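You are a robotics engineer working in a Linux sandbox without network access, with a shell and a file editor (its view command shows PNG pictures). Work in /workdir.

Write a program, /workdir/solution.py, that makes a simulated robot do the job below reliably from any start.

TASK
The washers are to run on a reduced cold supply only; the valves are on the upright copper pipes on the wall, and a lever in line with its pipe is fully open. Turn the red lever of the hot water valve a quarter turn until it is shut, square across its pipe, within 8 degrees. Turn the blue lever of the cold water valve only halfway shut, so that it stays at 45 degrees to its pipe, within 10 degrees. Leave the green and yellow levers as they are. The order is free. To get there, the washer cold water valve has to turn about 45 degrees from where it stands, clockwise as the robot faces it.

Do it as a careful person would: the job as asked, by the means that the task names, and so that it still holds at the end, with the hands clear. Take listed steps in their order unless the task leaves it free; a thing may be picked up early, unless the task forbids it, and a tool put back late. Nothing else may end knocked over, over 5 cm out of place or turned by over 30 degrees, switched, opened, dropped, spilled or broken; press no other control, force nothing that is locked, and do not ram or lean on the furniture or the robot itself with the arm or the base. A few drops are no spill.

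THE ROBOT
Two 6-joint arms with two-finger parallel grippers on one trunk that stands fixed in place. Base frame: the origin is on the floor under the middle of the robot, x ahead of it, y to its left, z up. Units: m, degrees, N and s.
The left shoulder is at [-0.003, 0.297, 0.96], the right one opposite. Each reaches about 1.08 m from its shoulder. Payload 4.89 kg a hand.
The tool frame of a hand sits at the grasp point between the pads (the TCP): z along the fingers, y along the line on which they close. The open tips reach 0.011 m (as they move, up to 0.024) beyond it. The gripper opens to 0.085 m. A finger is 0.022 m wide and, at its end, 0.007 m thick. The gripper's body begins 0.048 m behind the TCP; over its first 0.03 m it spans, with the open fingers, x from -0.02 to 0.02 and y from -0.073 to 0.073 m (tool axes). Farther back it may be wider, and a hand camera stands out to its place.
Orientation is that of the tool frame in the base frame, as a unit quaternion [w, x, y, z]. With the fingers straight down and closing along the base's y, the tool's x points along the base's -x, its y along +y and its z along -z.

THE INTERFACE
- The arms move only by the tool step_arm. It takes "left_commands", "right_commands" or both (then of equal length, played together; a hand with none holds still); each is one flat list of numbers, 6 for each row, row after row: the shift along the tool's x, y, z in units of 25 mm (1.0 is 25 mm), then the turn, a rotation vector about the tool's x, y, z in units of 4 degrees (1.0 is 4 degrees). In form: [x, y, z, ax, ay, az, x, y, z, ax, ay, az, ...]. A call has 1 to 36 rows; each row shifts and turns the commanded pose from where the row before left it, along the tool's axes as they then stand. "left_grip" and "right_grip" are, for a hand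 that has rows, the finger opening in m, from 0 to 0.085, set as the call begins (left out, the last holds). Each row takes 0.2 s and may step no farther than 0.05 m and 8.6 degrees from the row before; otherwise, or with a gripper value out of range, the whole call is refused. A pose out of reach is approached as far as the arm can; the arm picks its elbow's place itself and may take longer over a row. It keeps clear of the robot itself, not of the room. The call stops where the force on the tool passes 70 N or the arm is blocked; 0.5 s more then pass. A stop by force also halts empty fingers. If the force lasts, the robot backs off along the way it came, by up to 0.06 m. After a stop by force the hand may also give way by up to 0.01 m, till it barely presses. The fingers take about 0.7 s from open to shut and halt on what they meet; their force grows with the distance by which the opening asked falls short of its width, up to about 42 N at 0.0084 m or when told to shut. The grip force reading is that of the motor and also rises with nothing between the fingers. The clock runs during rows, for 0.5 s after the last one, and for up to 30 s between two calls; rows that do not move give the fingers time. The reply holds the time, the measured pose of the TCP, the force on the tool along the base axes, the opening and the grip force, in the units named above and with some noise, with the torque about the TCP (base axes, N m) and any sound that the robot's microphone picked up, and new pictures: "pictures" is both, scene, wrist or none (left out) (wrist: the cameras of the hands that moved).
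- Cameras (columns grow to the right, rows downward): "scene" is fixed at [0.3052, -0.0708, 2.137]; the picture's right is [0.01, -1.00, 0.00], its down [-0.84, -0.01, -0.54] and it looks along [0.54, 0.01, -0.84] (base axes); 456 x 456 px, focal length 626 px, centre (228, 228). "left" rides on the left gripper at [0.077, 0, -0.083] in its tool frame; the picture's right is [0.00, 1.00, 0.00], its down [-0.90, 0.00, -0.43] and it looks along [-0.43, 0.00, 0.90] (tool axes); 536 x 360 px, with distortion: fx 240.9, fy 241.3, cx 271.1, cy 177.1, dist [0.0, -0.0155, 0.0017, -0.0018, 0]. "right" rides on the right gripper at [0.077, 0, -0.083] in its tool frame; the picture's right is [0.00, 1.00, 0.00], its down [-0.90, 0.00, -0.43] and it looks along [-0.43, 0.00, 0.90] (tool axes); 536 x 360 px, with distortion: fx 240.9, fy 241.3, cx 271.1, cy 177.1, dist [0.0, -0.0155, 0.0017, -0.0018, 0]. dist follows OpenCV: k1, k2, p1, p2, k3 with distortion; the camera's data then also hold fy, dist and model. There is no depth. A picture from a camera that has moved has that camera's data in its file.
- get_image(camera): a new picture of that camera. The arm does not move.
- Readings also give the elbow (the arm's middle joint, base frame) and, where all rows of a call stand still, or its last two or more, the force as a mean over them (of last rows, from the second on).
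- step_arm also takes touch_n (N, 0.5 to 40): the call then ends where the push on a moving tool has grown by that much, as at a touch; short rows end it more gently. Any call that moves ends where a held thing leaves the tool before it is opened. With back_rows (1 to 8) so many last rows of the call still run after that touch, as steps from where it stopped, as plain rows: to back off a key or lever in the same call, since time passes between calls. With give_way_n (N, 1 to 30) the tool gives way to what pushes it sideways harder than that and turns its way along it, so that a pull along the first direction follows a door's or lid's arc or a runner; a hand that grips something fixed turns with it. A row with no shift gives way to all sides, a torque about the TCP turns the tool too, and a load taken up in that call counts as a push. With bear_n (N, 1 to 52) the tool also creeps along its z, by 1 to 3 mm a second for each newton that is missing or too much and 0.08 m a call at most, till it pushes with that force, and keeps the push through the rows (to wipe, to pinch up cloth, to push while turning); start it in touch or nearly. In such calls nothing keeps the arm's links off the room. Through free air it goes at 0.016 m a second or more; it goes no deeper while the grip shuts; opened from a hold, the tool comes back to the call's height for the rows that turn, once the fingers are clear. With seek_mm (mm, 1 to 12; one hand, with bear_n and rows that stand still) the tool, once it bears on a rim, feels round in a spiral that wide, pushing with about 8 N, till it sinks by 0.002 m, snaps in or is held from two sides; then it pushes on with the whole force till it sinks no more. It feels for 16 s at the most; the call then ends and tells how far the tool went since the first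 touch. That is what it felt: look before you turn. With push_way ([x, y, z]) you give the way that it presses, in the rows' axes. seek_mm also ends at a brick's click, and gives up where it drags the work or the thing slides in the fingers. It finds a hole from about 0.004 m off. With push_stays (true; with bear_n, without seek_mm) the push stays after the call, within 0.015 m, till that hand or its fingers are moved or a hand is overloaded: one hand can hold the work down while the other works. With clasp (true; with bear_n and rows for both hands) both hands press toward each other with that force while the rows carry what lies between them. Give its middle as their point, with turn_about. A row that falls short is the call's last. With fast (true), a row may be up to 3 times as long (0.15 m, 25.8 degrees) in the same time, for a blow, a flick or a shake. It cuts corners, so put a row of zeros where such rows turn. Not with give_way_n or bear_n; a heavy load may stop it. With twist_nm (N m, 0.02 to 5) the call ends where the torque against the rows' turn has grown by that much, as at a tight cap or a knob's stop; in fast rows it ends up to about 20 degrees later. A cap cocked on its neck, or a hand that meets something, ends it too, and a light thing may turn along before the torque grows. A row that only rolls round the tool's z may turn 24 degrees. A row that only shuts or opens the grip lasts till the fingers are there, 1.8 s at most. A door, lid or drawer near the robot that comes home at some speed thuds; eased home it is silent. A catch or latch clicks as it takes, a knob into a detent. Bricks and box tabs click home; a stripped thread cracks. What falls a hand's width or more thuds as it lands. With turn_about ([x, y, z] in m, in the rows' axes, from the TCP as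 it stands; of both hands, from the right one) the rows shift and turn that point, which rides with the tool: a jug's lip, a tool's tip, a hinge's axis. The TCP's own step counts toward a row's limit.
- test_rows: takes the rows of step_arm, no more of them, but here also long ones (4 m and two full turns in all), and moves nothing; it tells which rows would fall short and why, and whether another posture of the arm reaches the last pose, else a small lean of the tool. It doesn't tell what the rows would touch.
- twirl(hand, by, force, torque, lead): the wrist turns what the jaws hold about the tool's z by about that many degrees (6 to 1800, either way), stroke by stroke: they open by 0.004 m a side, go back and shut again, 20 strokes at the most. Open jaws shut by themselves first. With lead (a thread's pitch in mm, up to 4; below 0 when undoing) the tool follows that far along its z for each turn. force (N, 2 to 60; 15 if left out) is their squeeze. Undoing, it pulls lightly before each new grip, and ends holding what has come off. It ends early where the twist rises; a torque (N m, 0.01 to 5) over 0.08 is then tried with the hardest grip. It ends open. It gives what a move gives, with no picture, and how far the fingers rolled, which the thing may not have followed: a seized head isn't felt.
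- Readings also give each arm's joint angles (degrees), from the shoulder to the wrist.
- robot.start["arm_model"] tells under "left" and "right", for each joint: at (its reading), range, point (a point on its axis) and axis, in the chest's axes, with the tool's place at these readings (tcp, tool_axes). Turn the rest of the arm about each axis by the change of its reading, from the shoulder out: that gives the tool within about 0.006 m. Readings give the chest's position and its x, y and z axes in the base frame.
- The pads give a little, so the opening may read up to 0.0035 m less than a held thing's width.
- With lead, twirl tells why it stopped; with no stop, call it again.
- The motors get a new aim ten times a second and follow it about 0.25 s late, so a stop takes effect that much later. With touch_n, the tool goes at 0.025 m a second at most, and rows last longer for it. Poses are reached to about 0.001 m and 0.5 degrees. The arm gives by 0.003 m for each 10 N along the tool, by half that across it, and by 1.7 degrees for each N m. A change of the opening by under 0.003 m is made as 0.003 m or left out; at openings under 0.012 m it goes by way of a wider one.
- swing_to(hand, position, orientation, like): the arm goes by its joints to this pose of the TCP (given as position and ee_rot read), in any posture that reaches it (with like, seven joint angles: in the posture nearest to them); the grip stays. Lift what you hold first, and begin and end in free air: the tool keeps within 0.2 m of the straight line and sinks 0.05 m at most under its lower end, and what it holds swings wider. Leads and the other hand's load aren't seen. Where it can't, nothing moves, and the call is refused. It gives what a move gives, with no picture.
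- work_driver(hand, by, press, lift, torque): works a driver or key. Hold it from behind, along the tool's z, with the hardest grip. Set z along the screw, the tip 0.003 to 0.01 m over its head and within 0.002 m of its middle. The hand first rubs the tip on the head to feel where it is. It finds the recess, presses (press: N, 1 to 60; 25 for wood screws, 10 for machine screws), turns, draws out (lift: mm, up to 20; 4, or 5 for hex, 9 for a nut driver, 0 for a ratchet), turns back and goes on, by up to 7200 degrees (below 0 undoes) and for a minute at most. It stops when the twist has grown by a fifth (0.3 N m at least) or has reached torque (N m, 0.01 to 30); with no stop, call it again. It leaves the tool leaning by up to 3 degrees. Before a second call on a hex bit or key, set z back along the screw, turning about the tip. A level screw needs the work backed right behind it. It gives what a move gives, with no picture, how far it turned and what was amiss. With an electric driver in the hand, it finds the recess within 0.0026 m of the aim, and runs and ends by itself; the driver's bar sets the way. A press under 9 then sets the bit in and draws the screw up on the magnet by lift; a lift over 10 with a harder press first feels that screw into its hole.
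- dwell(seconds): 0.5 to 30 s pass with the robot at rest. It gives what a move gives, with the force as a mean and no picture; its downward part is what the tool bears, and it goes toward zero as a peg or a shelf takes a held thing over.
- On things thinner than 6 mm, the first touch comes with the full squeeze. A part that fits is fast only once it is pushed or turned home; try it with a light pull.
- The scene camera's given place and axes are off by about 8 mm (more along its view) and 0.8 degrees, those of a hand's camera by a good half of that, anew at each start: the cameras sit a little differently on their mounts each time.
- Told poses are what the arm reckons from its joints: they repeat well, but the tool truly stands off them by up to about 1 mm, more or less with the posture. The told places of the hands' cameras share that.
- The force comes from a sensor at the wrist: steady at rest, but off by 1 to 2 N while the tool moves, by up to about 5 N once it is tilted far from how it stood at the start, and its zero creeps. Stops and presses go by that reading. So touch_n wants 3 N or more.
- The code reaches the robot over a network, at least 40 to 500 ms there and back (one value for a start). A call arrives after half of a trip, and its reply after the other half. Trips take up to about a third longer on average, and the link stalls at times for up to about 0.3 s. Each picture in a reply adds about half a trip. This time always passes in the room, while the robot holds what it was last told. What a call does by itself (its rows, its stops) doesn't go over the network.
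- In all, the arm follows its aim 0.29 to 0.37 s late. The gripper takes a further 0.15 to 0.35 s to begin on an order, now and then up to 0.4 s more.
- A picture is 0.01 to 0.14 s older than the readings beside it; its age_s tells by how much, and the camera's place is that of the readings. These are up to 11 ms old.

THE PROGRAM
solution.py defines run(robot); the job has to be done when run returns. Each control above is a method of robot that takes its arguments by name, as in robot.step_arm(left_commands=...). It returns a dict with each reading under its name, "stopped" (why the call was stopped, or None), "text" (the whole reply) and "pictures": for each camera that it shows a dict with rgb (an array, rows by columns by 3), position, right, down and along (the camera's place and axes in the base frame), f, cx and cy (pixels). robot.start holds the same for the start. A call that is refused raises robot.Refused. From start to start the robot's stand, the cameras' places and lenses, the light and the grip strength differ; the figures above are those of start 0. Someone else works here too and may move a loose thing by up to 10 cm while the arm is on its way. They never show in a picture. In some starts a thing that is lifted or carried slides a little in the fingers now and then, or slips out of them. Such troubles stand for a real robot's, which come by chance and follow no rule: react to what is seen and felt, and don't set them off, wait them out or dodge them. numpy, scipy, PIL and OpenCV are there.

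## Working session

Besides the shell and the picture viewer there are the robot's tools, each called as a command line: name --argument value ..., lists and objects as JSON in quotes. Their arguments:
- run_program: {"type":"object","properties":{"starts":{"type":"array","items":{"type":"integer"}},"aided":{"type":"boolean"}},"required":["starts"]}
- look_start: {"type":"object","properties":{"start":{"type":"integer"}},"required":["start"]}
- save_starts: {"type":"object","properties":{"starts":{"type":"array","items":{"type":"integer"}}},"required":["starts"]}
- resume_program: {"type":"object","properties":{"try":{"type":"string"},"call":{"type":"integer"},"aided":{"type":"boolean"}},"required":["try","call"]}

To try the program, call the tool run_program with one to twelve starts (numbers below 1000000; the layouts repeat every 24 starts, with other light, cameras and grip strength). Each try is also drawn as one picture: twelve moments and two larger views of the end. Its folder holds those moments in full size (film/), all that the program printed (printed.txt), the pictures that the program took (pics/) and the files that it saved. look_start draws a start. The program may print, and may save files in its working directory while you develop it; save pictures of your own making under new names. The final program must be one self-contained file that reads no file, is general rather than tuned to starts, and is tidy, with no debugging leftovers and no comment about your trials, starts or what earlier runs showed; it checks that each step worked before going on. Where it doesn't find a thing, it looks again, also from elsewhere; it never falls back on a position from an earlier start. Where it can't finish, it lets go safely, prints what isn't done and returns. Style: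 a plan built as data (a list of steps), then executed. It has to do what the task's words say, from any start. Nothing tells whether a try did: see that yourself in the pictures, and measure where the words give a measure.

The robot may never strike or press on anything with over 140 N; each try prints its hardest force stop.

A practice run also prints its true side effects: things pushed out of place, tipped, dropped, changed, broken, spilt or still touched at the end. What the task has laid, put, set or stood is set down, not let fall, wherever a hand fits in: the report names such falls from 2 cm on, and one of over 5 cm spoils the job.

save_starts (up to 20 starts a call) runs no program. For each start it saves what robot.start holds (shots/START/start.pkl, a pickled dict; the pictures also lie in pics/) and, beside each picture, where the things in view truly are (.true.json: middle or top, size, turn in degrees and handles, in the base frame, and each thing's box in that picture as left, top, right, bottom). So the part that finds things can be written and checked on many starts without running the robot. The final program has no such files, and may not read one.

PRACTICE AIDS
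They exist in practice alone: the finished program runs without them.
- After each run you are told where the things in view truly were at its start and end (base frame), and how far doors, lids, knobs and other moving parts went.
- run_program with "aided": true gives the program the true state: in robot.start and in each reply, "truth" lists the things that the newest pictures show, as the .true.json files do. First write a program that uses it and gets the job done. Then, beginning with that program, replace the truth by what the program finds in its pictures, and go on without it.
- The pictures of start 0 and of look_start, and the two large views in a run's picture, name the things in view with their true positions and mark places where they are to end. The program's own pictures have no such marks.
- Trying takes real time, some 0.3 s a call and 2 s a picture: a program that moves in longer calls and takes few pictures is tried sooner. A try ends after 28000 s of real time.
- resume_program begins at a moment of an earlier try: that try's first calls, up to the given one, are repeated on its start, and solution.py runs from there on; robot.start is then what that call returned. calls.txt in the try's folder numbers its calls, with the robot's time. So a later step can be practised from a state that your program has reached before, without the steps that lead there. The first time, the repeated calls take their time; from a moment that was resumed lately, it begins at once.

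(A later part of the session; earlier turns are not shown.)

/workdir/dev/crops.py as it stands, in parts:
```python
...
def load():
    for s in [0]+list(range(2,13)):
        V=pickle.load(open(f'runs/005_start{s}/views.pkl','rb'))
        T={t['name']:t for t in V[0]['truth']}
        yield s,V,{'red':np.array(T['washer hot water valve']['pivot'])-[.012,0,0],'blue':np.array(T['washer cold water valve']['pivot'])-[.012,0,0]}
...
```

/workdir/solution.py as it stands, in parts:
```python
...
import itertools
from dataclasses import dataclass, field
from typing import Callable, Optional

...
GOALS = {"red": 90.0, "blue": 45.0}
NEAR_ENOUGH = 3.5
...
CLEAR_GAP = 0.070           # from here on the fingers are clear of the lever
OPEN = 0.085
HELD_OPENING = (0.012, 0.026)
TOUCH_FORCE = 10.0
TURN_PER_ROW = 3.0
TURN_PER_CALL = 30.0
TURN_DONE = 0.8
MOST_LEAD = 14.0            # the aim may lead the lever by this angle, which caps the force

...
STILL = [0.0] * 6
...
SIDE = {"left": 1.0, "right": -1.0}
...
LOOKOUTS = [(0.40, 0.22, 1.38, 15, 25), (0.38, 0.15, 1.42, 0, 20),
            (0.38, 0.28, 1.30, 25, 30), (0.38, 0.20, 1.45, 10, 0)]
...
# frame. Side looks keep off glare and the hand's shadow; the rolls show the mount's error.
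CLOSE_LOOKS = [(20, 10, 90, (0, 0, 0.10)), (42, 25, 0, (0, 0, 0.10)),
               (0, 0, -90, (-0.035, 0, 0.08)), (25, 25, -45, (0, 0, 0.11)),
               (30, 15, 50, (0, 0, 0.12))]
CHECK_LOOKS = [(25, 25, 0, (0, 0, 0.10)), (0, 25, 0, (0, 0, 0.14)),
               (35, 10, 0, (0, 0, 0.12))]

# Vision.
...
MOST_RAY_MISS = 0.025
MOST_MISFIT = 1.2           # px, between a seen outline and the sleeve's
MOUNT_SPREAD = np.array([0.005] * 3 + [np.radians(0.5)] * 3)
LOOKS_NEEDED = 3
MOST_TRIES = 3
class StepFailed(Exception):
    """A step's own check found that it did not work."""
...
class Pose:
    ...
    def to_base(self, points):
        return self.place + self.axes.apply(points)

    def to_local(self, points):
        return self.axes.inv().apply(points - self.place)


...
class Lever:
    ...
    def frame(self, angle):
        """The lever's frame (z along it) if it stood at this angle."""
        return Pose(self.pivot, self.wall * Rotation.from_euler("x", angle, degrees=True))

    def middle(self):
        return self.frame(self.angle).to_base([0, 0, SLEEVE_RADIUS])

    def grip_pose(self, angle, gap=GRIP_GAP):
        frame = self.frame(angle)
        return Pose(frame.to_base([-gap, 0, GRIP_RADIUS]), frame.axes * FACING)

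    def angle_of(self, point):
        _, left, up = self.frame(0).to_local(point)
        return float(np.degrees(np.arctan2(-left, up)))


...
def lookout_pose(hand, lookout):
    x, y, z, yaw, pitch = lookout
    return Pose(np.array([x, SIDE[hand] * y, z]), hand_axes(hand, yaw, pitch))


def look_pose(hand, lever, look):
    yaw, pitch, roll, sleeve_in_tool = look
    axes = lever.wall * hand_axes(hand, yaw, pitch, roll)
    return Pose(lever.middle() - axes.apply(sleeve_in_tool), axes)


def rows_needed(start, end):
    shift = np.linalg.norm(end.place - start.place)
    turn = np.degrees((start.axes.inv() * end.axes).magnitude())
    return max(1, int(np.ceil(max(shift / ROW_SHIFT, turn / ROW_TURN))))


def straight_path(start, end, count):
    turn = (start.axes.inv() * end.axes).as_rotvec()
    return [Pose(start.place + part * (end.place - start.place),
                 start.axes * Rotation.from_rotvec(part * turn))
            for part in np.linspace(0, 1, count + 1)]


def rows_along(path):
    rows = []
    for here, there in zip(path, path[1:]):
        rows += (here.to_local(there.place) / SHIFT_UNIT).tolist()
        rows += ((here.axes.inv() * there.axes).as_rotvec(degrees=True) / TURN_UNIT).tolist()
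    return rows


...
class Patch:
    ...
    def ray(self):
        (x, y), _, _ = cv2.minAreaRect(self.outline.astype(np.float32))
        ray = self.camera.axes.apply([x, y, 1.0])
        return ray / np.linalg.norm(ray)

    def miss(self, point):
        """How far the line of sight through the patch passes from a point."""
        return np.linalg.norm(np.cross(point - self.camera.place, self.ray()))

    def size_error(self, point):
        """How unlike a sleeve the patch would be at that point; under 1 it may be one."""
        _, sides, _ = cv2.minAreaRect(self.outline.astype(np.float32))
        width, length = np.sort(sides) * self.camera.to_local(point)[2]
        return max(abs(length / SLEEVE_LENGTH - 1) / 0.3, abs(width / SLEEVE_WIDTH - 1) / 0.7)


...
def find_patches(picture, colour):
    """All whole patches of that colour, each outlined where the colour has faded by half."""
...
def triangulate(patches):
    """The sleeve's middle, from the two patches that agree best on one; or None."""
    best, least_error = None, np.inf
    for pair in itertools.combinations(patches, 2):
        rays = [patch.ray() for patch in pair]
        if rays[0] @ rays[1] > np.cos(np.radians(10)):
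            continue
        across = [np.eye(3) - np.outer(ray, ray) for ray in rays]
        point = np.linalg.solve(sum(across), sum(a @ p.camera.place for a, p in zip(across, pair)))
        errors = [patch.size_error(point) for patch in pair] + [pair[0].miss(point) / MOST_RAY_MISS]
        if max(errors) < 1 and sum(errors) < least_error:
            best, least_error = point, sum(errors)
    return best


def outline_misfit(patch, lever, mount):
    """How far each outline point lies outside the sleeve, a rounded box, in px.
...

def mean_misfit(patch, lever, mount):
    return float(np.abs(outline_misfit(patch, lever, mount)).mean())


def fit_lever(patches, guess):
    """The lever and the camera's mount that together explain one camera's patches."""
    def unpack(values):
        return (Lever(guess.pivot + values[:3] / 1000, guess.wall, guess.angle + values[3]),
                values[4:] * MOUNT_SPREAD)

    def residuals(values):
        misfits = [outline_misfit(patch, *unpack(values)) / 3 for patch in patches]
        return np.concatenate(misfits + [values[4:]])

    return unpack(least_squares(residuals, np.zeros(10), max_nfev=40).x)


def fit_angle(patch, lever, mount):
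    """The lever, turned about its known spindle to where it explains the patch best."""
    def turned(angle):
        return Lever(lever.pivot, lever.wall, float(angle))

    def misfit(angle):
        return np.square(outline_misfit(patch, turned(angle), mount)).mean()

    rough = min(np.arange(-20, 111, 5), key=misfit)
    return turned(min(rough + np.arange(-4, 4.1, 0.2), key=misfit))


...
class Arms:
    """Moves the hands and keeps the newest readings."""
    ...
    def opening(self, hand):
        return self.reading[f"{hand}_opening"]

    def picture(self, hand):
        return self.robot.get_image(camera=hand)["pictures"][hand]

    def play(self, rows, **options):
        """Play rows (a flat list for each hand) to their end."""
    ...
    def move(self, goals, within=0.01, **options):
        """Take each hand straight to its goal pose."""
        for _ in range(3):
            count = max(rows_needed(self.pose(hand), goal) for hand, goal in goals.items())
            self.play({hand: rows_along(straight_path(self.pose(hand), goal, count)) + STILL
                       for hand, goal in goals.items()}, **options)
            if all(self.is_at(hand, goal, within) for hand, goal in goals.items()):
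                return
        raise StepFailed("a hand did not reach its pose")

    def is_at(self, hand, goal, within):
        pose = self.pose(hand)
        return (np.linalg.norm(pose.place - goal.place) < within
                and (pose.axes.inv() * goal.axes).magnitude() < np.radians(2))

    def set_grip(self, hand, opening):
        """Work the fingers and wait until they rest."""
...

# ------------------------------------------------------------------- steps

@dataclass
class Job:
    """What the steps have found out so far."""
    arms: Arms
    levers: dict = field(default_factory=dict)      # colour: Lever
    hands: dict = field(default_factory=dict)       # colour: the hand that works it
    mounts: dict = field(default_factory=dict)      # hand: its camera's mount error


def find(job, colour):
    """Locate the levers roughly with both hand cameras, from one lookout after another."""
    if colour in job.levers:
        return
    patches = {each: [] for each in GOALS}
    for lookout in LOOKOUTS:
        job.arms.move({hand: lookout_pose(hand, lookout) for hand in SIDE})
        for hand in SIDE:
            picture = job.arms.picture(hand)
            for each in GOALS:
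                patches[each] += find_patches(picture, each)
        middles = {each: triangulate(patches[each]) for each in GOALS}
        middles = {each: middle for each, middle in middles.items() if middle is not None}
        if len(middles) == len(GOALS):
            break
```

```bash
cd /workdir; python3 - <<'EOF'
s=open('solution.py').read()
s=s[:s.index('# ------------------------------------------------------------------- steps')]
def rep(a,b):
    global s
    assert s.count(a)==1,a
    s=s.replace(a,b)
rep("from dataclasses import dataclass, field\nfrom typing import Callable, Optional","from dataclasses import dataclass, field, replace\nfrom typing import Callable")
rep("TURN_PER_CALL = 30.0","TURN_PER_STROKE = 15.0\nMOST_STROKES = 12")
rep("MOST_LEAD = 14.0            # the aim may lead the lever by this angle, which caps the force","MOST_LAG = 13.0             # a lever that trails the hand's aim by more than this is stuck")
rep("MOST_MISFIT = 1.2 ","MOST_MISFIT = 2.0 ")
rep('''CLOSE_LOOKS = [(20, 10, 90, (0, 0, 0.10)), (42, 25, 0, (0, 0, 0.10)),
               (0, 0, -90, (-0.035, 0, 0.08)), (25, 25, -45, (0, 0, 0.11)),
               (30, 15, 50, (0, 0, 0.12))]
CHECK_LOOKS = [(25, 25, 0, (0, 0, 0.10)), (0, 25, 0, (0, 0, 0.14)),
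               (35, 10, 0, (0, 0, 0.12))]
''','''CLOSE_LOOKS = [(20, 10, 90, (0, 0, 0.10)), (42, 25, 0, (0, 0, 0.11)),
               (0, 0, -90, (-0.035, 0, 0.09)), (25, 5, -45, (0, 0, 0.12)),
               (30, 5, 50, (0, 0, 0.12))]
CHECK_LOOKS = [(35, 10, 0, (0, 0, 0.12)), (10, 25, 0, (0, 0, 0.14)),
               (20, 10, 90, (0, 0, 0.11))]
''')
rep('''    def middle(self):
        return self.frame(self.angle).to_base([0, 0, SLEEVE_RADIUS])
''','''    def middle(self):
        """The middle of the sleeve."""
        return self.frame(self.angle).to_base([0, 0, SLEEVE_RADIUS])
''')
rep('''        return max(abs(length / SLEEVE_LENGTH - 1) / 0.3, abs(width / SLEEVE_WIDTH - 1) / 0.7)
''','''        miss = np.linalg.norm(np.cross(point - self.camera.place, self.ray()))
        return max(abs(length / SLEEVE_LENGTH - 1) / 0.3, abs(width / SLEEVE_WIDTH - 1) / 0.7,
                   miss / MOST_RAY_MISS)
''')
rep('''    def miss(self, point):
        """How far the line of sight through the patch passes from a point."""
        return np.linalg.norm(np.cross(point - self.camera.place, self.ray()))

    def size_error(self, point):
        """How unlike a sleeve the patch would be at that point; under 1 it may be one."""
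''','''    def mismatch(self, point):
        """How unlike a sleeve at that point the patch is; under 1 it may be one."""
''')
rep('''    best, least_error = None, np.inf
''','''    best, least_mismatch = None, 1.0
''')
rep('''        errors = [patch.size_error(point) for patch in pair] + [pair[0].miss(point) / MOST_RAY_MISS]
        if max(errors) < 1 and sum(errors) < least_error:
            best, least_error = point, sum(errors)
''','''        mismatch = max(patch.mismatch(point) for patch in pair)
        if mismatch < least_mismatch:
            best, least_mismatch = point, mismatch
''')
rep('''        misfits = [outline_misfit(patch, *unpack(values)) / 3 for patch in patches]
        return np.concatenate(misfits + [values[4:]])

    return unpack(least_squares(residuals, np.zeros(10), max_nfev=40).x)
''','''        misfit = np.concatenate([outline_misfit(patch, *unpack(values)) for patch in patches])
        softened = misfit / (1 + misfit ** 2) ** 0.25       # stray points count for less
        return np.r_[softened / 3, values[4:]]

    return unpack(least_squares(residuals, np.zeros(10), max_nfev=80).x)
''')
rep('''    def turned(angle):
        return Lever(lever.pivot, lever.wall, float(angle))

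    def misfit(angle):
        return np.square(outline_misfit(patch, turned(angle), mount)).mean()

    rough = min(np.arange(-20, 111, 5), key=misfit)
    return turned(min(rough + np.arange(-4, 4.1, 0.2), key=misfit))
''','''    def misfit(angle):
        return mean_misfit(patch, replace(lever, angle=angle), mount)

    rough = min(np.arange(-20, 111, 5), key=misfit)
    return replace(lever, angle=float(min(rough + np.arange(-4, 4.1, 0.2), key=misfit)))
''')
rep('''    return float(np.abs(outline_misfit(patch, lever, mount)).mean())
''','''    return float(np.sqrt(np.square(outline_misfit(patch, lever, mount)).mean()))
''')
s=s.replace("mean_misfit","rms_misfit")
rep("MOST_MISFIT = 2.0 ","MOST_MISFIT = 2.5 ")
rep('''        for _ in range(3):
            count = max(rows_needed(self.pose(hand), goal) for hand, goal in goals.items())
            self.play({hand: rows_along(straight_path(self.pose(hand), goal, count)) + STILL
                       for hand, goal in goals.items()}, **options)
            if all(self.is_at(hand, goal, within) for hand, goal in goals.items()):
                return
        raise StepFailed("a hand did not reach its pose")
''','''        for tries in itertools.count():
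            if all(self.is_at(hand, goal, within) for hand, goal in goals.items()):
                return
            if tries == MOST_TRIES:
                raise StepFailed("a hand did not reach its pose")
            count = max(rows_needed(self.pose(hand), goal) for hand, goal in goals.items())
            self.play({hand: rows_along(straight_path(self.pose(hand), goal, count)) + STILL
                       for hand, goal in goals.items()}, **options)
''')
rep('''        for _ in range(3):
            before''','''        for _ in range(MOST_TRIES):
            before''')
s+='''# ------------------------------------------------------------------- steps

@dataclass
class Job:
    """What the steps have found out so far."""
    arms: Arms
    survey: list = field(default_factory=list)      # the pictures from the lookouts
    levers: dict = field(default_factory=dict)      # colour: Lever
    mounts: dict = field(default_factory=dict)      # colour: mount error of its hand's camera

    def hand(self, colour):
        """The hand on that lever's side."""
        places = [lever.pivot[1] for lever in self.levers.values()]
        divide = np.mean(places) if len(places) > 1 else 0.0
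        return "left" if self.levers[colour].pivot[1] > divide else "right"

    def look_at(self, colour, look):
        """Take one look at a lever; gives the patch most like it, or None."""
        hand, lever = self.hand(colour), self.levers[colour]
        self.arms.move({hand: look_pose(hand, lever, look)})
        patches = find_patches(self.arms.picture(hand), colour)
        return min(patches, key=lambda patch: patch.mismatch(lever.middle()), default=None)

    def expect_held(self, colour):
        if not HELD_OPENING[0] < self.arms.opening(self.hand(colour)) < HELD_OPENING[1]:
            raise StepFailed("the lever is not between the fingers")


def find(job, colour):
    """Locate a lever roughly with both hand cameras, from as many lookouts as it takes."""
    def locate():
        return triangulate([patch for picture in job.survey
                            for patch in find_patches(picture, colour)])

    middle = locate()
    for lookout in LOOKOUTS:
        if middle is None:
            job.arms.move({hand: lookout_pose(hand, lookout) for hand in SIDE})
            job.survey += [job.arms.picture(hand) for hand in SIDE]
            middle = locate()
    job.arms.move({hand: lookout_pose(hand, LOOKOUTS[0]) for hand in SIDE})
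    if middle is None:
        raise StepFailed("the lever is nowhere to be seen")
    job.levers[colour] = Lever(middle - [0, 0, SLEEVE_RADIUS], Rotation.identity(), 0.0)


def measure(job, colour):
    """Fix the lever's spindle and angle from close looks that agree with each other."""
    patches = []
    for look in CLOSE_LOOKS:
        patch = job.look_at(colour, look)
        if patch is not None:
            patches.append(patch)
        if len(patches) == LOOKS_NEEDED:
            lever, mount = fit_lever(patches, job.levers[colour])
            misfits = [rms_misfit(each, lever, mount) for each in patches]
            if max(misfits) < MOST_MISFIT:
                job.levers[colour], job.mounts[colour] = lever, mount
                return
            del patches[int(np.argmax(misfits))]
    raise StepFailed("the close pictures do not agree on the lever")


def square_up(job, colour):
    """Take the wall's direction from the line through both valves, if both are measured."""
    if len(job.mounts) == 2:
        right, left = sorted((lever.pivot for lever in job.levers.values()), key=lambda p: p[1])
        wall = Rotation.from_euler("z", np.arctan2(right[0] - left[0], left[1] - right[1]))
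        job.levers[colour] = replace(job.levers[colour], wall=wall)


def grip(job, colour):
    """Ease the open fingers over the sleeve and shut them."""
    hand, lever = job.hand(colour), job.levers[colour]
    job.arms.move({hand: lever.grip_pose(lever.angle, CLEAR_GAP)})
    job.arms.move({hand: lever.grip_pose(lever.angle)}, within=0.002, touch_n=TOUCH_FORCE)
    job.arms.set_grip(hand, 0.0)
    job.expect_held(colour)


def turn(job, colour):
    """Swing the held lever to its goal in short strokes.

    The arm gives under the load, so each stroke goes by where the hand truly is.
    """
    hand, lever, goal = job.hand(colour), job.levers[colour], GOALS[colour]
    aim = angle = lever.angle_of(job.arms.pose(hand).place)
    for _ in range(MOST_STROKES):
        if abs(goal - angle) < TURN_DONE:
            return
        stroke = np.clip(goal - angle, -TURN_PER_STROKE, TURN_PER_STROKE)
        arc = np.linspace(aim, aim + stroke, int(np.ceil(abs(stroke) / TURN_PER_ROW)) + 1)
        job.arms.play({hand: rows_along([lever.grip_pose(each) for each in arc])})
        job.expect_held(colour)
        aim += stroke
        before, angle = angle, lever.angle_of(job.arms.pose(hand).place)
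        job.levers[colour] = replace(lever, angle=angle)
        halted = (angle - before) / stroke < 0.5
        if halted and abs(goal - angle) < NEAR_ENOUGH:
            return
        if abs(aim - angle) > MOST_LAG:
            break
    raise StepFailed(f"the lever sticks at {angle:.0f} degrees")


def let_go(job, colour):
    """Open the fingers and draw the hand straight back from the wall."""
    hand, lever = job.hand(colour), job.levers[colour]
    job.arms.set_grip(hand, OPEN)
    if job.arms.opening(hand) < 0.75 * OPEN:
        raise StepFailed("the fingers did not open")
    pose = job.arms.pose(hand)
    back = max(CLEAR_GAP + lever.frame(0).to_local(pose.place)[0], 0.0)
    job.arms.move({hand: Pose(pose.place - lever.wall.apply([back, 0, 0]), pose.axes)})


def check(job, colour):
    """Read the free lever's angle from a new picture and compare it with the goal."""
    for look in CHECK_LOOKS:
        patch = job.look_at(colour, look)
        if patch is None:
            continue
        lever = fit_angle(patch, job.levers[colour], job.mounts[colour])
        if rms_misfit(patch, lever, job.mounts[colour]) < MOST_MISFIT:
            job.levers[colour] = lever
            if abs(lever.angle - GOALS[colour]) > NEAR_ENOUGH:
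                raise StepFailed(f"the lever stands at {lever.angle:.0f} degrees to its pipe")
            print(f"The {colour} lever stands at {lever.angle:.1f} degrees to its pipe.")
            return
    raise StepFailed("the lever's angle could not be read")


def withdraw(job, colour):
    """Bring the hand back to the trunk, well clear of the valves and the other hand."""
    hand = job.hand(colour)
    job.arms.move({hand: lookout_pose(hand, LOOKOUTS[0])})


# -------------------------------------------------------------------- plan

@dataclass(frozen=True)
class Step:
    action: Callable
    colour: str
    redo: tuple = ()        # the actions that lead up to another try at this one


def build_plan():
    plan = [
        Step(find, "blue"),
        Step(find, "red"),
        Step(measure, "blue", redo=(withdraw,)),
        Step(withdraw, "blue"),
        Step(measure, "red", redo=(withdraw,)),
    ]
    for colour in ("red", "blue"):
        plan += [
            Step(square_up, colour),
            Step(grip, colour, redo=(let_go, measure)),
            Step(turn, colour, redo=(let_go, measure, grip)),
            Step(let_go, colour),
            Step(check, colour, redo=(let_go, measure, grip, turn, let_go)),
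            Step(withdraw, colour),
        ]
    return plan


def attempt(job, actions, colour):
    """Run actions in a row; gives what went wrong, or None."""
    for action in actions:
        try:
            action(job, colour)
        except (StepFailed, job.arms.robot.Refused) as trouble:
            print(f"{action.__name__} ({colour} lever): {trouble}")
            return str(trouble)
    return None


def carry_out(job, step):
    """Try a step until it works or the tries are used up; gives what went wrong, or None."""
    trouble = attempt(job, [step.action], step.colour)
    for _ in range(MOST_TRIES - 1):
        if trouble is not None:
            trouble = attempt(job, [*step.redo, step.action], step.colour)
    return trouble


def run(robot):
    job = Job(Arms(robot))
    undone = {}
    for step in build_plan():
        if step.colour in undone:
            continue
        trouble = carry_out(job, step)
        if trouble is not None:
            undone[step.colour] = trouble
            if step.colour in job.levers and carry_out(job, Step(let_go, step.colour)) is None:
                carry_out(job, Step(withdraw, step.colour))
    for colour, trouble in undone.items():
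        print(f"Not done: turning the {colour} lever to {GOALS[colour]:.0f} degrees; {trouble}.")
'''
open('solution.py','w').write(s)
EOF
python3 -c "import solution; print(len(solution.build_plan()))"; awk 'length>100' solution.py
```

```text
17
```

run_program --starts '[101,102,103]'

```text
start 101: the program ran to its end; ended at 84 s after 47 calls; force stops 0; side effects: none; picture: runs/006_start101/film.png
truly, at the start (base frame, m): washer hot water valve middle [0.687, -0.12, 1.308], turned to 90.0 degrees (shut 0.0, open 90.0); washer cold water valve middle [0.687, 0.1, 1.308], turned to 90.0 degrees (shut 0.0, open 90.0); main water valve middle [0.687, 0.32, 1.308], turned to 90.0 degrees (shut 0.0, open 90.0)
truly, at the end (base frame, m): washer hot water valve middle [0.687, -0.178, 1.25], turned to 0.4 degrees (shut 0.0, open 90.0); washer cold water valve middle [0.687, 0.059, 1.291], turned to 45.2 degrees (shut 0.0, open 90.0); main water valve middle [0.687, 0.32, 1.308], turned to 90.0 degrees (shut 0.0, open 90.0); dryer gas valve middle [0.687, 0.54, 1.308], turned to 90.0 degrees (shut 0.0, open 90.0)
truly, parts that move: washer hot water valve turns from 0 (shut) to 90 (open) degrees: 90 at the start, 0.4 to 90 on the way, 0.4 at the end; washer cold water valve turns from 0 (shut) to 90 (open) degrees: 90 at the start, 45.2 to 90 on the way, 45.2 at the end; main water valve turns from 0 (shut) to 90 (open) degrees: 90 at the start, 90 to 90 on the way, 90 at the end; dryer gas valve turns from 0 (shut) to 90 (open) degrees: 90 at the start, 90 to 90 on the way, 90 at the end
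The red lever stands at 89.6 degrees to its pipe.
The blue lever stands at 44.8 degrees to its pipe.

start 102: the program ran to its end; ended at 112 s after 48 calls; force stops 0; side effects: none; picture: runs/006_start102/film.png
truly, at the start (base frame, m): washer hot water valve middle [0.837, -0.17, 1.308], turned to 90.0 degrees (shut 0.0, open 90.0); washer cold water valve middle [0.837, 0.05, 1.308], turned to 90.0 degrees (shut 0.0, open 90.0)
truly, at the end (base frame, m): washer hot water valve middle [0.837, -0.228, 1.25], turned to 0.3 degrees (shut 0.0, open 90.0); washer cold water valve middle [0.837, 0.009, 1.292], turned to 45.3 degrees (shut 0.0, open 90.0); main water valve middle [0.837, 0.27, 1.308], turned to 90.0 degrees (shut 0.0, open 90.0)
truly, parts that move: washer hot water valve turns from 0 (shut) to 90 (open) degrees: 90 at the start, 0.3 to 90 on the way, 0.3 at the end; washer cold water valve turns from 0 (shut) to 90 (open) degrees: 90 at the start, 45.3 to 90 on the way, 45.3 at the end; main water valve turns from 0 (shut) to 90 (open) degrees: 90 at the start, 90 to 90 on the way, 90 at the end; dryer gas valve turns from 0 (shut) to 90 (open) degrees: 90 at the start, 90 to 90 on the way, 90 at the end
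The red lever stands at 89.8 degrees to its pipe.
The blue lever stands at 45.2 degrees to its pipe.

start 103: the program ran to its end; ended at 87 s after 47 calls; force stops 0; side effects: none; picture: runs/006_start103/film.png
truly, at the start (base frame, m): washer hot water valve middle [0.687, -0.22, 1.308], turned to 90.0 degrees (shut 0.0, open 90.0); washer cold water valve middle [0.687, 0.0, 1.308], turned to 90.0 degrees (shut 0.0, open 90.0); main water valve middle [0.687, 0.22, 1.308], turned to 90.0 degrees (shut 0.0, open 90.0)
truly, at the end (base frame, m): washer hot water valve middle [0.687, -0.278, 1.25], turned to 0.0 degrees (shut 0.0, open 90.0); washer cold water valve middle [0.687, -0.04, 1.292], turned to 45.9 degrees (shut 0.0, open 90.0); main water valve middle [0.687, 0.22, 1.308], turned to 90.0 degrees (shut 0.0, open 90.0); dryer gas valve middle [0.687, 0.44, 1.308], turned to 90.0 degrees (shut 0.0, open 90.0)
truly, parts that move: washer hot water valve turns from 0 (shut) to 90 (open) degrees: 90 at the start, 0 to 90 on the way, 0 at the end; washer cold water valve turns from 0 (shut) to 90 (open) degrees: 90 at the start, 45.9 to 90 on the way, 45.9 at the end; main water valve turns from 0 (shut) to 90 (open) degrees: 90 at the start, 90 to 90 on the way, 90 at the end; dryer gas valve turns from 0 (shut) to 90 (open) degrees: 90 at the start, 90 to 90 on the way, 90 at the end
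The red lever stands at 90.0 degrees to its pipe.
The blue lever stands at 45.2 degrees to its pipe.
```

View /workdir/runs/006_start103/film.png

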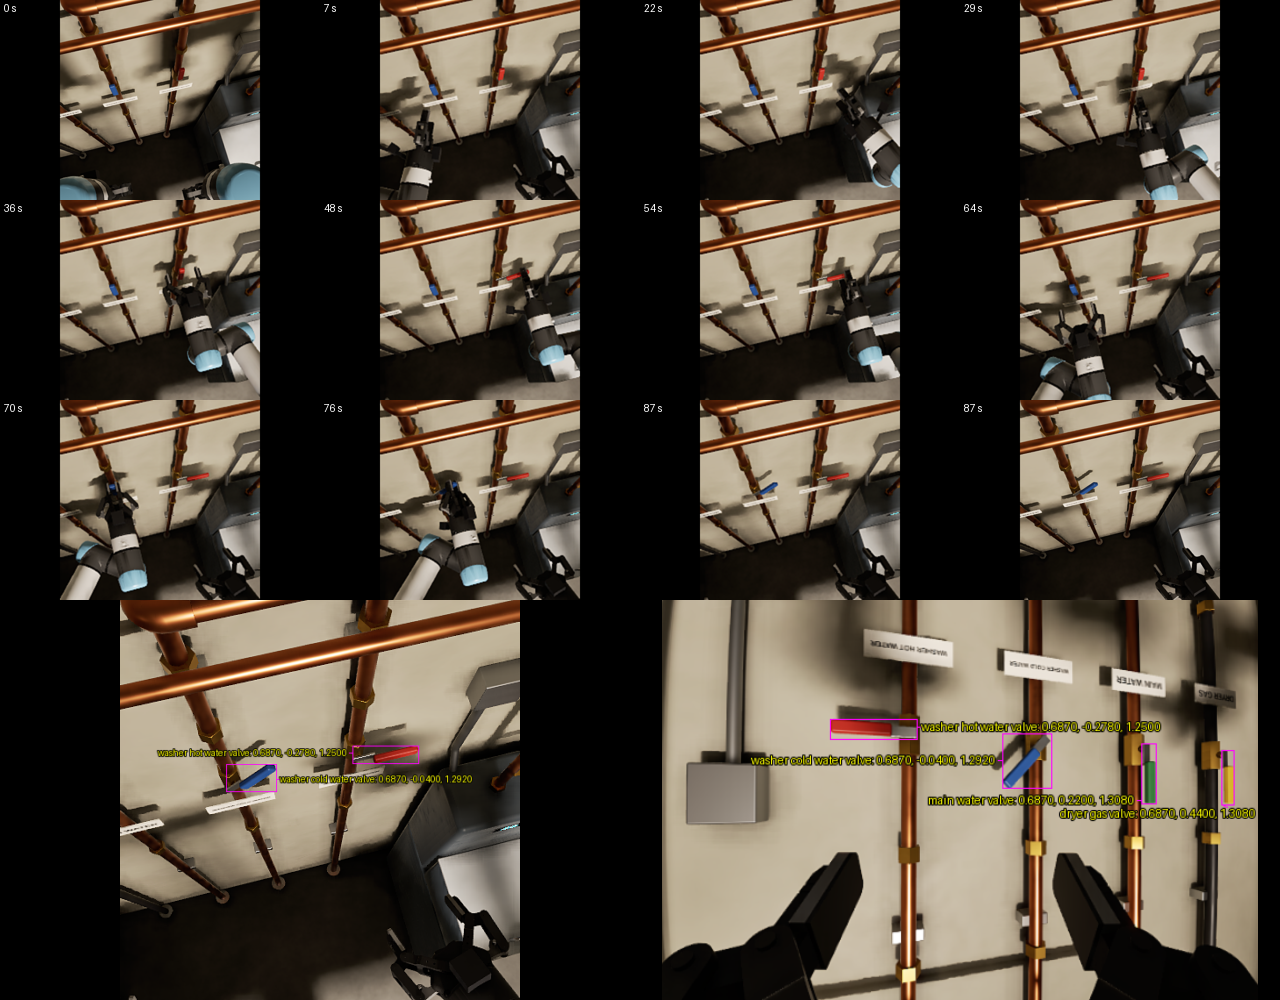

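```bash
cd /workdir; cp solution.py dev/final_v1.py; sed -n 1,66p solution.py
```

```text
"""Shut the hot water valve (red lever) and set the cold one (blue lever) halfway.

Both hand cameras find the levers on the wall. The nearer hand then measures a
lever from close by, grips it, swings it about its spindle, lets go and reads
the angle from a new picture. The plan is the list that build_plan returns.

Lengths are in m. A lever's angle is in degrees from its upright pipe,
clockwise as the robot faces it: 0 is fully open and 90 is shut.
"""
import itertools
from dataclasses import dataclass, field, replace
from typing import Callable

import cv2
import numpy as np
from scipy.optimize import least_squares
from scipy.spatial.transform import Rotation

# The job: the angle for each lever, and how near it has to be seen to stand.
GOALS = {"red": 90.0, "blue": 45.0}
NEAR_ENOUGH = 3.5

# This make of valve. The sleeve is the coloured part of the lever.
SLEEVE_THICKNESS, SLEEVE_WIDTH, SLEEVE_LENGTH = 0.011, 0.017, 0.079
SLEEVE_ROUNDING = 0.004
SLEEVE_RADIUS = 0.065       # from the spindle to the sleeve's middle

# Handling.
GRIP_RADIUS = 0.088         # from the spindle to the fingers
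GRIP_GAP = 0.008            # the TCP stays before the sleeve, so the tips clear the pipe
CLEAR_GAP = 0.070           # from here on the fingers are clear of the lever
OPEN = 0.085
HELD_OPENING = (0.012, 0.026)
TOUCH_FORCE = 10.0
TURN_PER_ROW = 3.0
TURN_PER_STROKE = 15.0
MOST_STROKES = 12
TURN_DONE = 0.8
MOST_LAG = 13.0             # a lever that trails the hand's aim by more than this is stuck

# The rows of step_arm: their units, and the most that one row is asked to do.
SHIFT_UNIT, TURN_UNIT = 0.025, 4.0
ROW_SHIFT, ROW_TURN, MOST_ROWS = 0.035, 7.5, 36
STILL = [0.0] * 6

# Hand poses, mirrored for the two hands. FACING points the fingers ahead, camera below.
SIDE = {"left": 1.0, "right": -1.0}
FACING = Rotation.from_euler("y", 90, degrees=True)
# Places by the trunk to search from: x, y outward, z, yaw inward, pitch down.
LOOKOUTS = [(0.40, 0.22, 1.38, 15, 25), (0.38, 0.15, 1.42, 0, 20),
            (0.38, 0.28, 1.30, 25, 30), (0.38, 0.20, 1.45, 10, 0)]
# Looks at a lever: yaw inward, pitch down, roll, and the sleeve's place in the tool
# frame. Side looks keep off glare and the hand's shadow; the rolls show the mount's error.
CLOSE_LOOKS = [(20, 10, 90, (0, 0, 0.10)), (42, 25, 0, (0, 0, 0.11)),
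               (0, 0, -90, (-0.035, 0, 0.09)), (25, 5, -45, (0, 0, 0.12)),
               (30, 5, 50, (0, 0, 0.12))]
CHECK_LOOKS = [(35, 10, 0, (0, 0, 0.12)), (10, 25, 0, (0, 0, 0.14)),
               (20, 10, 90, (0, 0, 0.11))]

# Vision.
LEAST_COLOUR = 0.33
MOST_RAY_MISS = 0.025
MOST_MISFIT = 2.5           # px, between a seen outline and the sleeve's
MOUNT_SPREAD = np.array([0.005] * 3 + [np.radians(0.5)] * 3)
LOOKS_NEEDED = 3
MOST_TRIES = 3
```

```bash
cd /workdir; cat > dev/faults.py <<'EOF'


_run, _fit_lever, _fit_angle = run, fit_lever, fit_angle
class Faulty:
    def __init__(s, robot):
        s.r=robot; s.start=robot.start; s.Refused=robot.Refused; s.n={'left':0,'right':0}; s.held={'left':0,'right':0}; s.log=[]; s.pics=[]
    def get_image(s, camera):
        r=s.r.get_image(camera=camera); s.n[camera]+=1; s.pics.append((camera,dict(r['pictures'][camera])))
        if s.n[camera] in (1,2,3,5,6,13,14,15,19,20): r['pictures'][camera]['rgb']=r['pictures'][camera]['rgb']*0+128
        return r
    def step_arm(s, **kw):
        r=s.r.step_arm(**kw)
        if r['stopped']: print('REAL STOP',r['stopped'])
        for h in s.n:
            if h+'_commands' in kw:
                held=r[h+'_opening']<0.03
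                s.log.append((h,held,float(np.linalg.norm(r[h+'_contact_force'])),r[h+'_position'],r[h+'_joint angles']))
                if held and any(kw[h+'_commands']):
                    s.held[h]+=1
                    if s.held[h]==2: r['stopped']='faked'
        return r
def run(robot):
    global fit_lever, fit_angle
    import pickle
    P=[np.array(t['pivot'])-[.012,0,0] for t in robot.start['truth']]
    def fit_lever(p,g):
        L,m=_fit_lever(p,g)
        print('fit',np.round(min((L.pivot-q for q in P),key=np.linalg.norm)*1000,1),round(L.angle,1),[round(rms_misfit(x,L,m),1) for x in p]); return L,m
    def fit_angle(p,l,m):
        L=_fit_angle(p,l,m); print('angle misfit %.1f wall %.1f'%(rms_misfit(p,L,m),L.wall.as_euler('ZYX',degrees=True)[0])); return L
    f=Faulty(robot); _run(f)
    print('force free %.0f held %.0f'%(max(x[2] for x in f.log if not x[1]),max(x[2] for x in f.log if x[1])))
    pickle.dump((f.log,f.pics,P),open('log.pkl','wb'))
EOF
cat dev/final_v1.py dev/faults.py > solution.py
```

```text
(no output)
```

run_program --starts '[13,14,15]' --aided true

```text
start 13: the program ran to its end; ended at 263 s after 142 calls; force stops 0; side effects: none; picture: runs/007_start13/film.png
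truly, at the start (base frame, m): washer hot water valve middle [0.687, -0.22, 1.308], turned to 90.0 degrees (shut 0.0, open 90.0); washer cold water valve middle [0.687, 0.0, 1.308], turned to 90.0 degrees (shut 0.0, open 90.0); main water valve middle [0.687, 0.22, 1.308], turned to 90.0 degrees (shut 0.0, open 90.0)
truly, at the end (base frame, m): washer hot water valve middle [0.687, -0.278, 1.25], turned to -0.0 degrees (shut 0.0, open 90.0); washer cold water valve middle [0.687, -0.041, 1.292], turned to 45.2 degrees (shut 0.0, open 90.0); main water valve middle [0.687, 0.22, 1.308], turned to 90.0 degrees (shut 0.0, open 90.0); dryer gas valve middle [0.687, 0.44, 1.308], turned to 90.0 degrees (shut 0.0, open 90.0)
truly, parts that move: washer hot water valve turns from 0 (shut) to 90 (open) degrees: 90 at the start, 0 to 90 on the way, -0 at the end; washer cold water valve turns from 0 (shut) to 90 (open) degrees: 90 at the start, 45.2 to 90 on the way, 45.2 at the end; main water valve turns from 0 (shut) to 90 (open) degrees: 90 at the start, 90 to 90 on the way, 90 at the end; dryer gas valve turns from 0 (shut) to 90 (open) degrees: 90 at the start, 90 to 90 on the way, 90 at the end
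REAL STOP stopped in row 1 (left hand): the arm was blocked (arm near the other arm); the commanded pose is now the measured one
find (blue lever): the arm was stopped: stopped in row 1 (left hand): the arm was blocked (arm near the other arm); the commanded pose is now the measured one
fit [-1.9 -0.2  0. ] -0.3 [0.4, 0.4, 0.8]
fit [-0.8 -0.1  0. ] 0.5 [0.2, 0.5, 0.5]
turn (red lever): the arm was stopped: faked
fit [-0.9 -0.7  0.3] 29.6 [0.6, 0.6, 0.5]
check (red lever): the lever's angle could not be read
fit [-2.1 -1.2  0.4] 90.3 [0.7, 0.7, 0.6]
angle misfit 0.8 wall 0.3
The red lever stands at 90.2 degrees to its pipe.
turn (blue lever): the arm was stopped: faked
fit [-2.2 -0.6 -0.2] 22.9 [0.7, 0.7, 0.9]
check (blue lever): the lever's angle could not be read
fit [-2.3  0.5  0.3] 44.7 [0.3, 0.4, 0.7]
angle misfit 0.4 wall -0.0
The blue lever stands at 44.6 degrees to its pipe.
force free 6 held 20

start 14: the program ran to its end; ended at 231 s after 143 calls; force stops 0; side effects: none; picture: runs/007_start14/film.png
truly, at the start (base frame, m): washer hot water valve middle [0.687, -0.12, 1.308], turned to 90.0 degrees (shut 0.0, open 90.0); washer cold water valve middle [0.687, 0.1, 1.308], turned to 90.0 degrees (shut 0.0, open 90.0); main water valve middle [0.687, 0.32, 1.308], turned to 90.0 degrees (shut 0.0, open 90.0)
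truly, at the end (base frame, m): washer hot water valve middle [0.687, -0.178, 1.251], turned to 0.5 degrees (shut 0.0, open 90.0); washer cold water valve middle [0.687, 0.059, 1.291], turned to 44.9 degrees (shut 0.0, open 90.0); main water valve middle [0.687, 0.32, 1.308], turned to 90.0 degrees (shut 0.0, open 90.0); dryer gas valve middle [0.687, 0.54, 1.308], turned to 90.0 degrees (shut 0.0, open 90.0)
truly, parts that move: washer hot water valve turns from 0 (shut) to 90 (open) degrees: 90 at the start, 0.5 to 90 on the way, 0.5 at the end; washer cold water valve turns from 0 (shut) to 90 (open) degrees: 90 at the start, 44.9 to 90 on the way, 44.9 at the end; main water valve turns from 0 (shut) to 90 (open) degrees: 90 at the start, 90 to 90 on the way, 90 at the end; dryer gas valve turns from 0 (shut) to 90 (open) degrees: 90 at the start, 90 to 90 on the way, 90 at the end
REAL STOP stopped in row 1 (left hand): the arm was blocked (arm near the other arm); the commanded pose is now the measured one
find (blue lever): the arm was stopped: stopped in row 1 (left hand): the arm was blocked (arm near the other arm); the commanded pose is now the measured one
fit [-1.7  0.2  0. ] -0.0 [0.3, 0.3, 0.6]
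fit [1.2 1.3 1.2] 0.6 [0.5, 0.4, 0.9]
turn (red lever): the arm was stopped: faked
fit [-1.   0.   1.9] 29.2 [0.8, 0.8, 0.7]
check (red lever): the lever's angle could not be read
fit [-2.6 -0.9  2.1] 90.2 [0.9, 1.0, 0.9]
angle misfit 0.9 wall 0.8
The red lever stands at 90.0 degrees to its pipe.
turn (blue lever): the arm was stopped: faked
fit [-1.5 -0.4  0. ] 26.7 [0.4, 0.4, 0.8]
check (blue lever): the lever's angle could not be read
fit [-1.4  0.2  0.2] 44.9 [0.3, 0.4, 0.5]
angle misfit 0.3 wall -0.2
The blue lever stands at 44.6 degrees to its pipe.
force free 6 held 9

start 15: the program ran to its end; ended at 266 s after 143 calls; force stops 0; side effects: none; picture: runs/007_start15/film.png
truly, at the start (base frame, m): washer hot water valve middle [0.837, -0.17, 1.308], turned to 90.0 degrees (shut 0.0, open 90.0); washer cold water valve middle [0.837, 0.05, 1.308], turned to 90.0 degrees (shut 0.0, open 90.0)
truly, at the end (base frame, m): washer hot water valve middle [0.837, -0.228, 1.25], turned to -0.0 degrees (shut 0.0, open 90.0); washer cold water valve middle [0.837, 0.009, 1.291], turned to 45.0 degrees (shut 0.0, open 90.0); main water valve middle [0.837, 0.27, 1.308], turned to 90.0 degrees (shut 0.0, open 90.0)
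truly, parts that move: washer hot water valve turns from 0 (shut) to 90 (open) degrees: 90 at the start, -0 to 90 on the way, -0 at the end; washer cold water valve turns from 0 (shut) to 90 (open) degrees: 90 at the start, 45 to 90 on the way, 45 at the end; main water valve turns from 0 (shut) to 90 (open) degrees: 90 at the start, 90 to 90 on the way, 90 at the end; dryer gas valve turns from 0 (shut) to 90 (open) degrees: 90 at the start, 90 to 90 on the way, 90 at the end
REAL STOP stopped in row 10 (left hand): the arm was blocked; the commanded pose is now the measured one
find (blue lever): the arm was stopped: stopped in row 10 (left hand): the arm was blocked; the commanded pose is now the measured one
REAL STOP stopped in row 5 (left hand): the arm was blocked; the commanded pose is now the measured one
find (blue lever): the arm was stopped: stopped in row 5 (left hand): the arm was blocked; the commanded pose is now the measured one
fit [ 1.3 -0.4 -0.4] -0.3 [0.4, 0.4, 0.9]
fit [ 0.4  0.4 -0.8] 0.5 [0.3, 0.3, 0.4]
turn (red lever): the arm was stopped: faked
fit [ 1.   0.  -0.3] 29.2 [0.6, 0.5, 0.5]
check (red lever): the lever's angle could not be read
fit [-0.  -1.1 -0.1] 90.7 [0.7, 0.7, 0.7]
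angle misfit 0.6 wall -0.2
The red lever stands at 90.8 degrees to its pipe.
turn (blue lever): the arm was stopped: faked
fit [-1.   0.3  0.1] 27.0 [0.6, 0.6, 0.7]
check (blue lever): the lever's angle could not be read
fit [-0.5  0.6  0.3] 44.7 [0.5, 0.5, 0.5]
angle misfit 0.5 wall -0.3
The blue lever stands at 44.8 degrees to its pipe.
force free 4 held 10
```

```bash
cd /workdir; cat > dev/lk.py <<'EOF'
import sys,pickle; sys.path.insert(0,'dev'); sys.path.insert(0,'.')
from solution import *
np.set_printoptions(precision=0,suppress=True)
for d in sys.argv[2:]:
    log,pics,P=pickle.load(open(d+'/log.pkl','rb'))
    print(d)
    for x in [x for x in log if x[0]=='left'][:int(sys.argv[1])]: print('  ',round(x[2],1),x[3],x[4])
    for i in range(0,8,2):
        out=[]
        for c,q in zip(('red','blue'),P):
            m=triangulate([p for _,pic in pics[i:i+2] for p in find_patches(pic,c)])
            out.append(None if m is None else (m-q-[0,0,.065])*1000)
        print('   lookout cam',np.round(pics[i][1]['position'],2).tolist(),*out)
EOF
python3 dev/lk.py 10 runs/007_start13 runs/007_start15
```

```text
runs/007_start13
   4.0 [0.3996, 0.2197, 1.3799] [4.0, -41.3, 0.0, 114.6, 137.9, 80.0, -4.6]
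   4.1 [0.3801, 0.1502, 1.4203] [43.0, -24.9, 0.0, 104.8, 143.1, 129.7, 17.9]
   3.3 [0.3805, 0.2636, 1.3152] [-34.3, -58.4, 0.0, 121.5, 108.7, 43.4, -35.8]
   3.6 [0.3803, 0.2634, 1.3154] [-34.3, -58.4, 0.0, 121.5, 108.8, 43.4, -35.7]
   3.7 [0.4001, 0.2195, 1.3797] [3.9, -41.3, 0.0, 114.7, 138.1, 79.8, -4.9]
   4.0 [0.3801, 0.1505, 1.4205] [43.0, -24.9, 0.0, 104.8, 143.3, 130.0, 17.9]
   3.7 [0.4, 0.22, 1.3803] [4.2, -41.3, 0.0, 114.7, 138.2, 80.4, -4.5]
   5.4 [0.5877, 0.0322, 1.3327] [27.1, 2.0, 0.0, 103.9, 185.5, 96.8, -88.6]
   5.2 [0.6065, 0.0663, 1.3625] [10.5, -3.4, 0.0, 94.4, 152.3, 61.9, -14.7]
   5.3 [0.59, -0.0367, 1.3163] [43.3, 21.6, 0.0, 89.2, 201.1, 133.2, 89.9]
   lookout cam [0.3, 0.25, 1.35] [-6. -2.  3.] [-2. -2.  2.]
   lookout cam [0.28, 0.15, 1.38] [-11.   2.   2.] [-4. -1.  1.]
   lookout cam [0.3, 0.25, 1.34] [-7. -2.  3.] [-2. -2.  1.]
   lookout cam [0.28, 0.15, 1.38] [-11.   2.   2.] [-5. -1.  1.]
runs/007_start15
   1.7 [0.3989, 0.2083, 1.3842] [9.7, -37.5, 0.0, 108.5, 129.5, 85.8, -1.3]
   1.6 [0.3996, 0.2203, 1.38] [3.9, -41.4, 0.0, 114.5, 137.6, 79.9, -5.1]
   1.7 [0.3803, 0.1497, 1.4202] [43.1, -24.8, 0.0, 104.8, 143.6, 130.0, 18.2]
   1.5 [0.3824, 0.2111, 1.3636] [15.3, -40.7, 0.0, 117.4, 142.2, 94.1, 1.1]
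   1.5 [0.3991, 0.2214, 1.3798] [3.7, -41.6, 0.0, 114.8, 137.9, 79.9, -4.8]
   1.7 [0.3801, 0.1496, 1.4204] [42.9, -24.9, 0.0, 104.9, 143.5, 129.5, 17.7]
   1.7 [0.3996, 0.2195, 1.3801] [4.7, -41.1, 0.0, 114.5, 137.9, 80.9, -4.4]
   1.8 [0.7515, 0.086, 1.3318] [13.8, 15.9, 0.0, 88.0, 183.9, 84.0, -91.2]
   2.3 [0.7703, 0.1193, 1.3614] [1.9, 14.9, 0.0, 74.1, 147.5, 53.9, -19.5]
   1.4 [0.7539, 0.017, 1.3151] [29.0, 30.5, 0.0, 76.1, 196.7, 119.2, 90.1]
   lookout cam [0.3, 0.25, 1.35] [10.  1. -0.] [ 6.  1. -0.]
   lookout cam [0.28, 0.15, 1.38] [12.  1. -0.] [ 6.  2. -0.]
   lookout cam [0.3, 0.25, 1.34] [10.  0. -0.] [ 6.  2. -0.]
   lookout cam [0.28, 0.15, 1.38] [12.  1. -0.] [8. 3. 0.]
```

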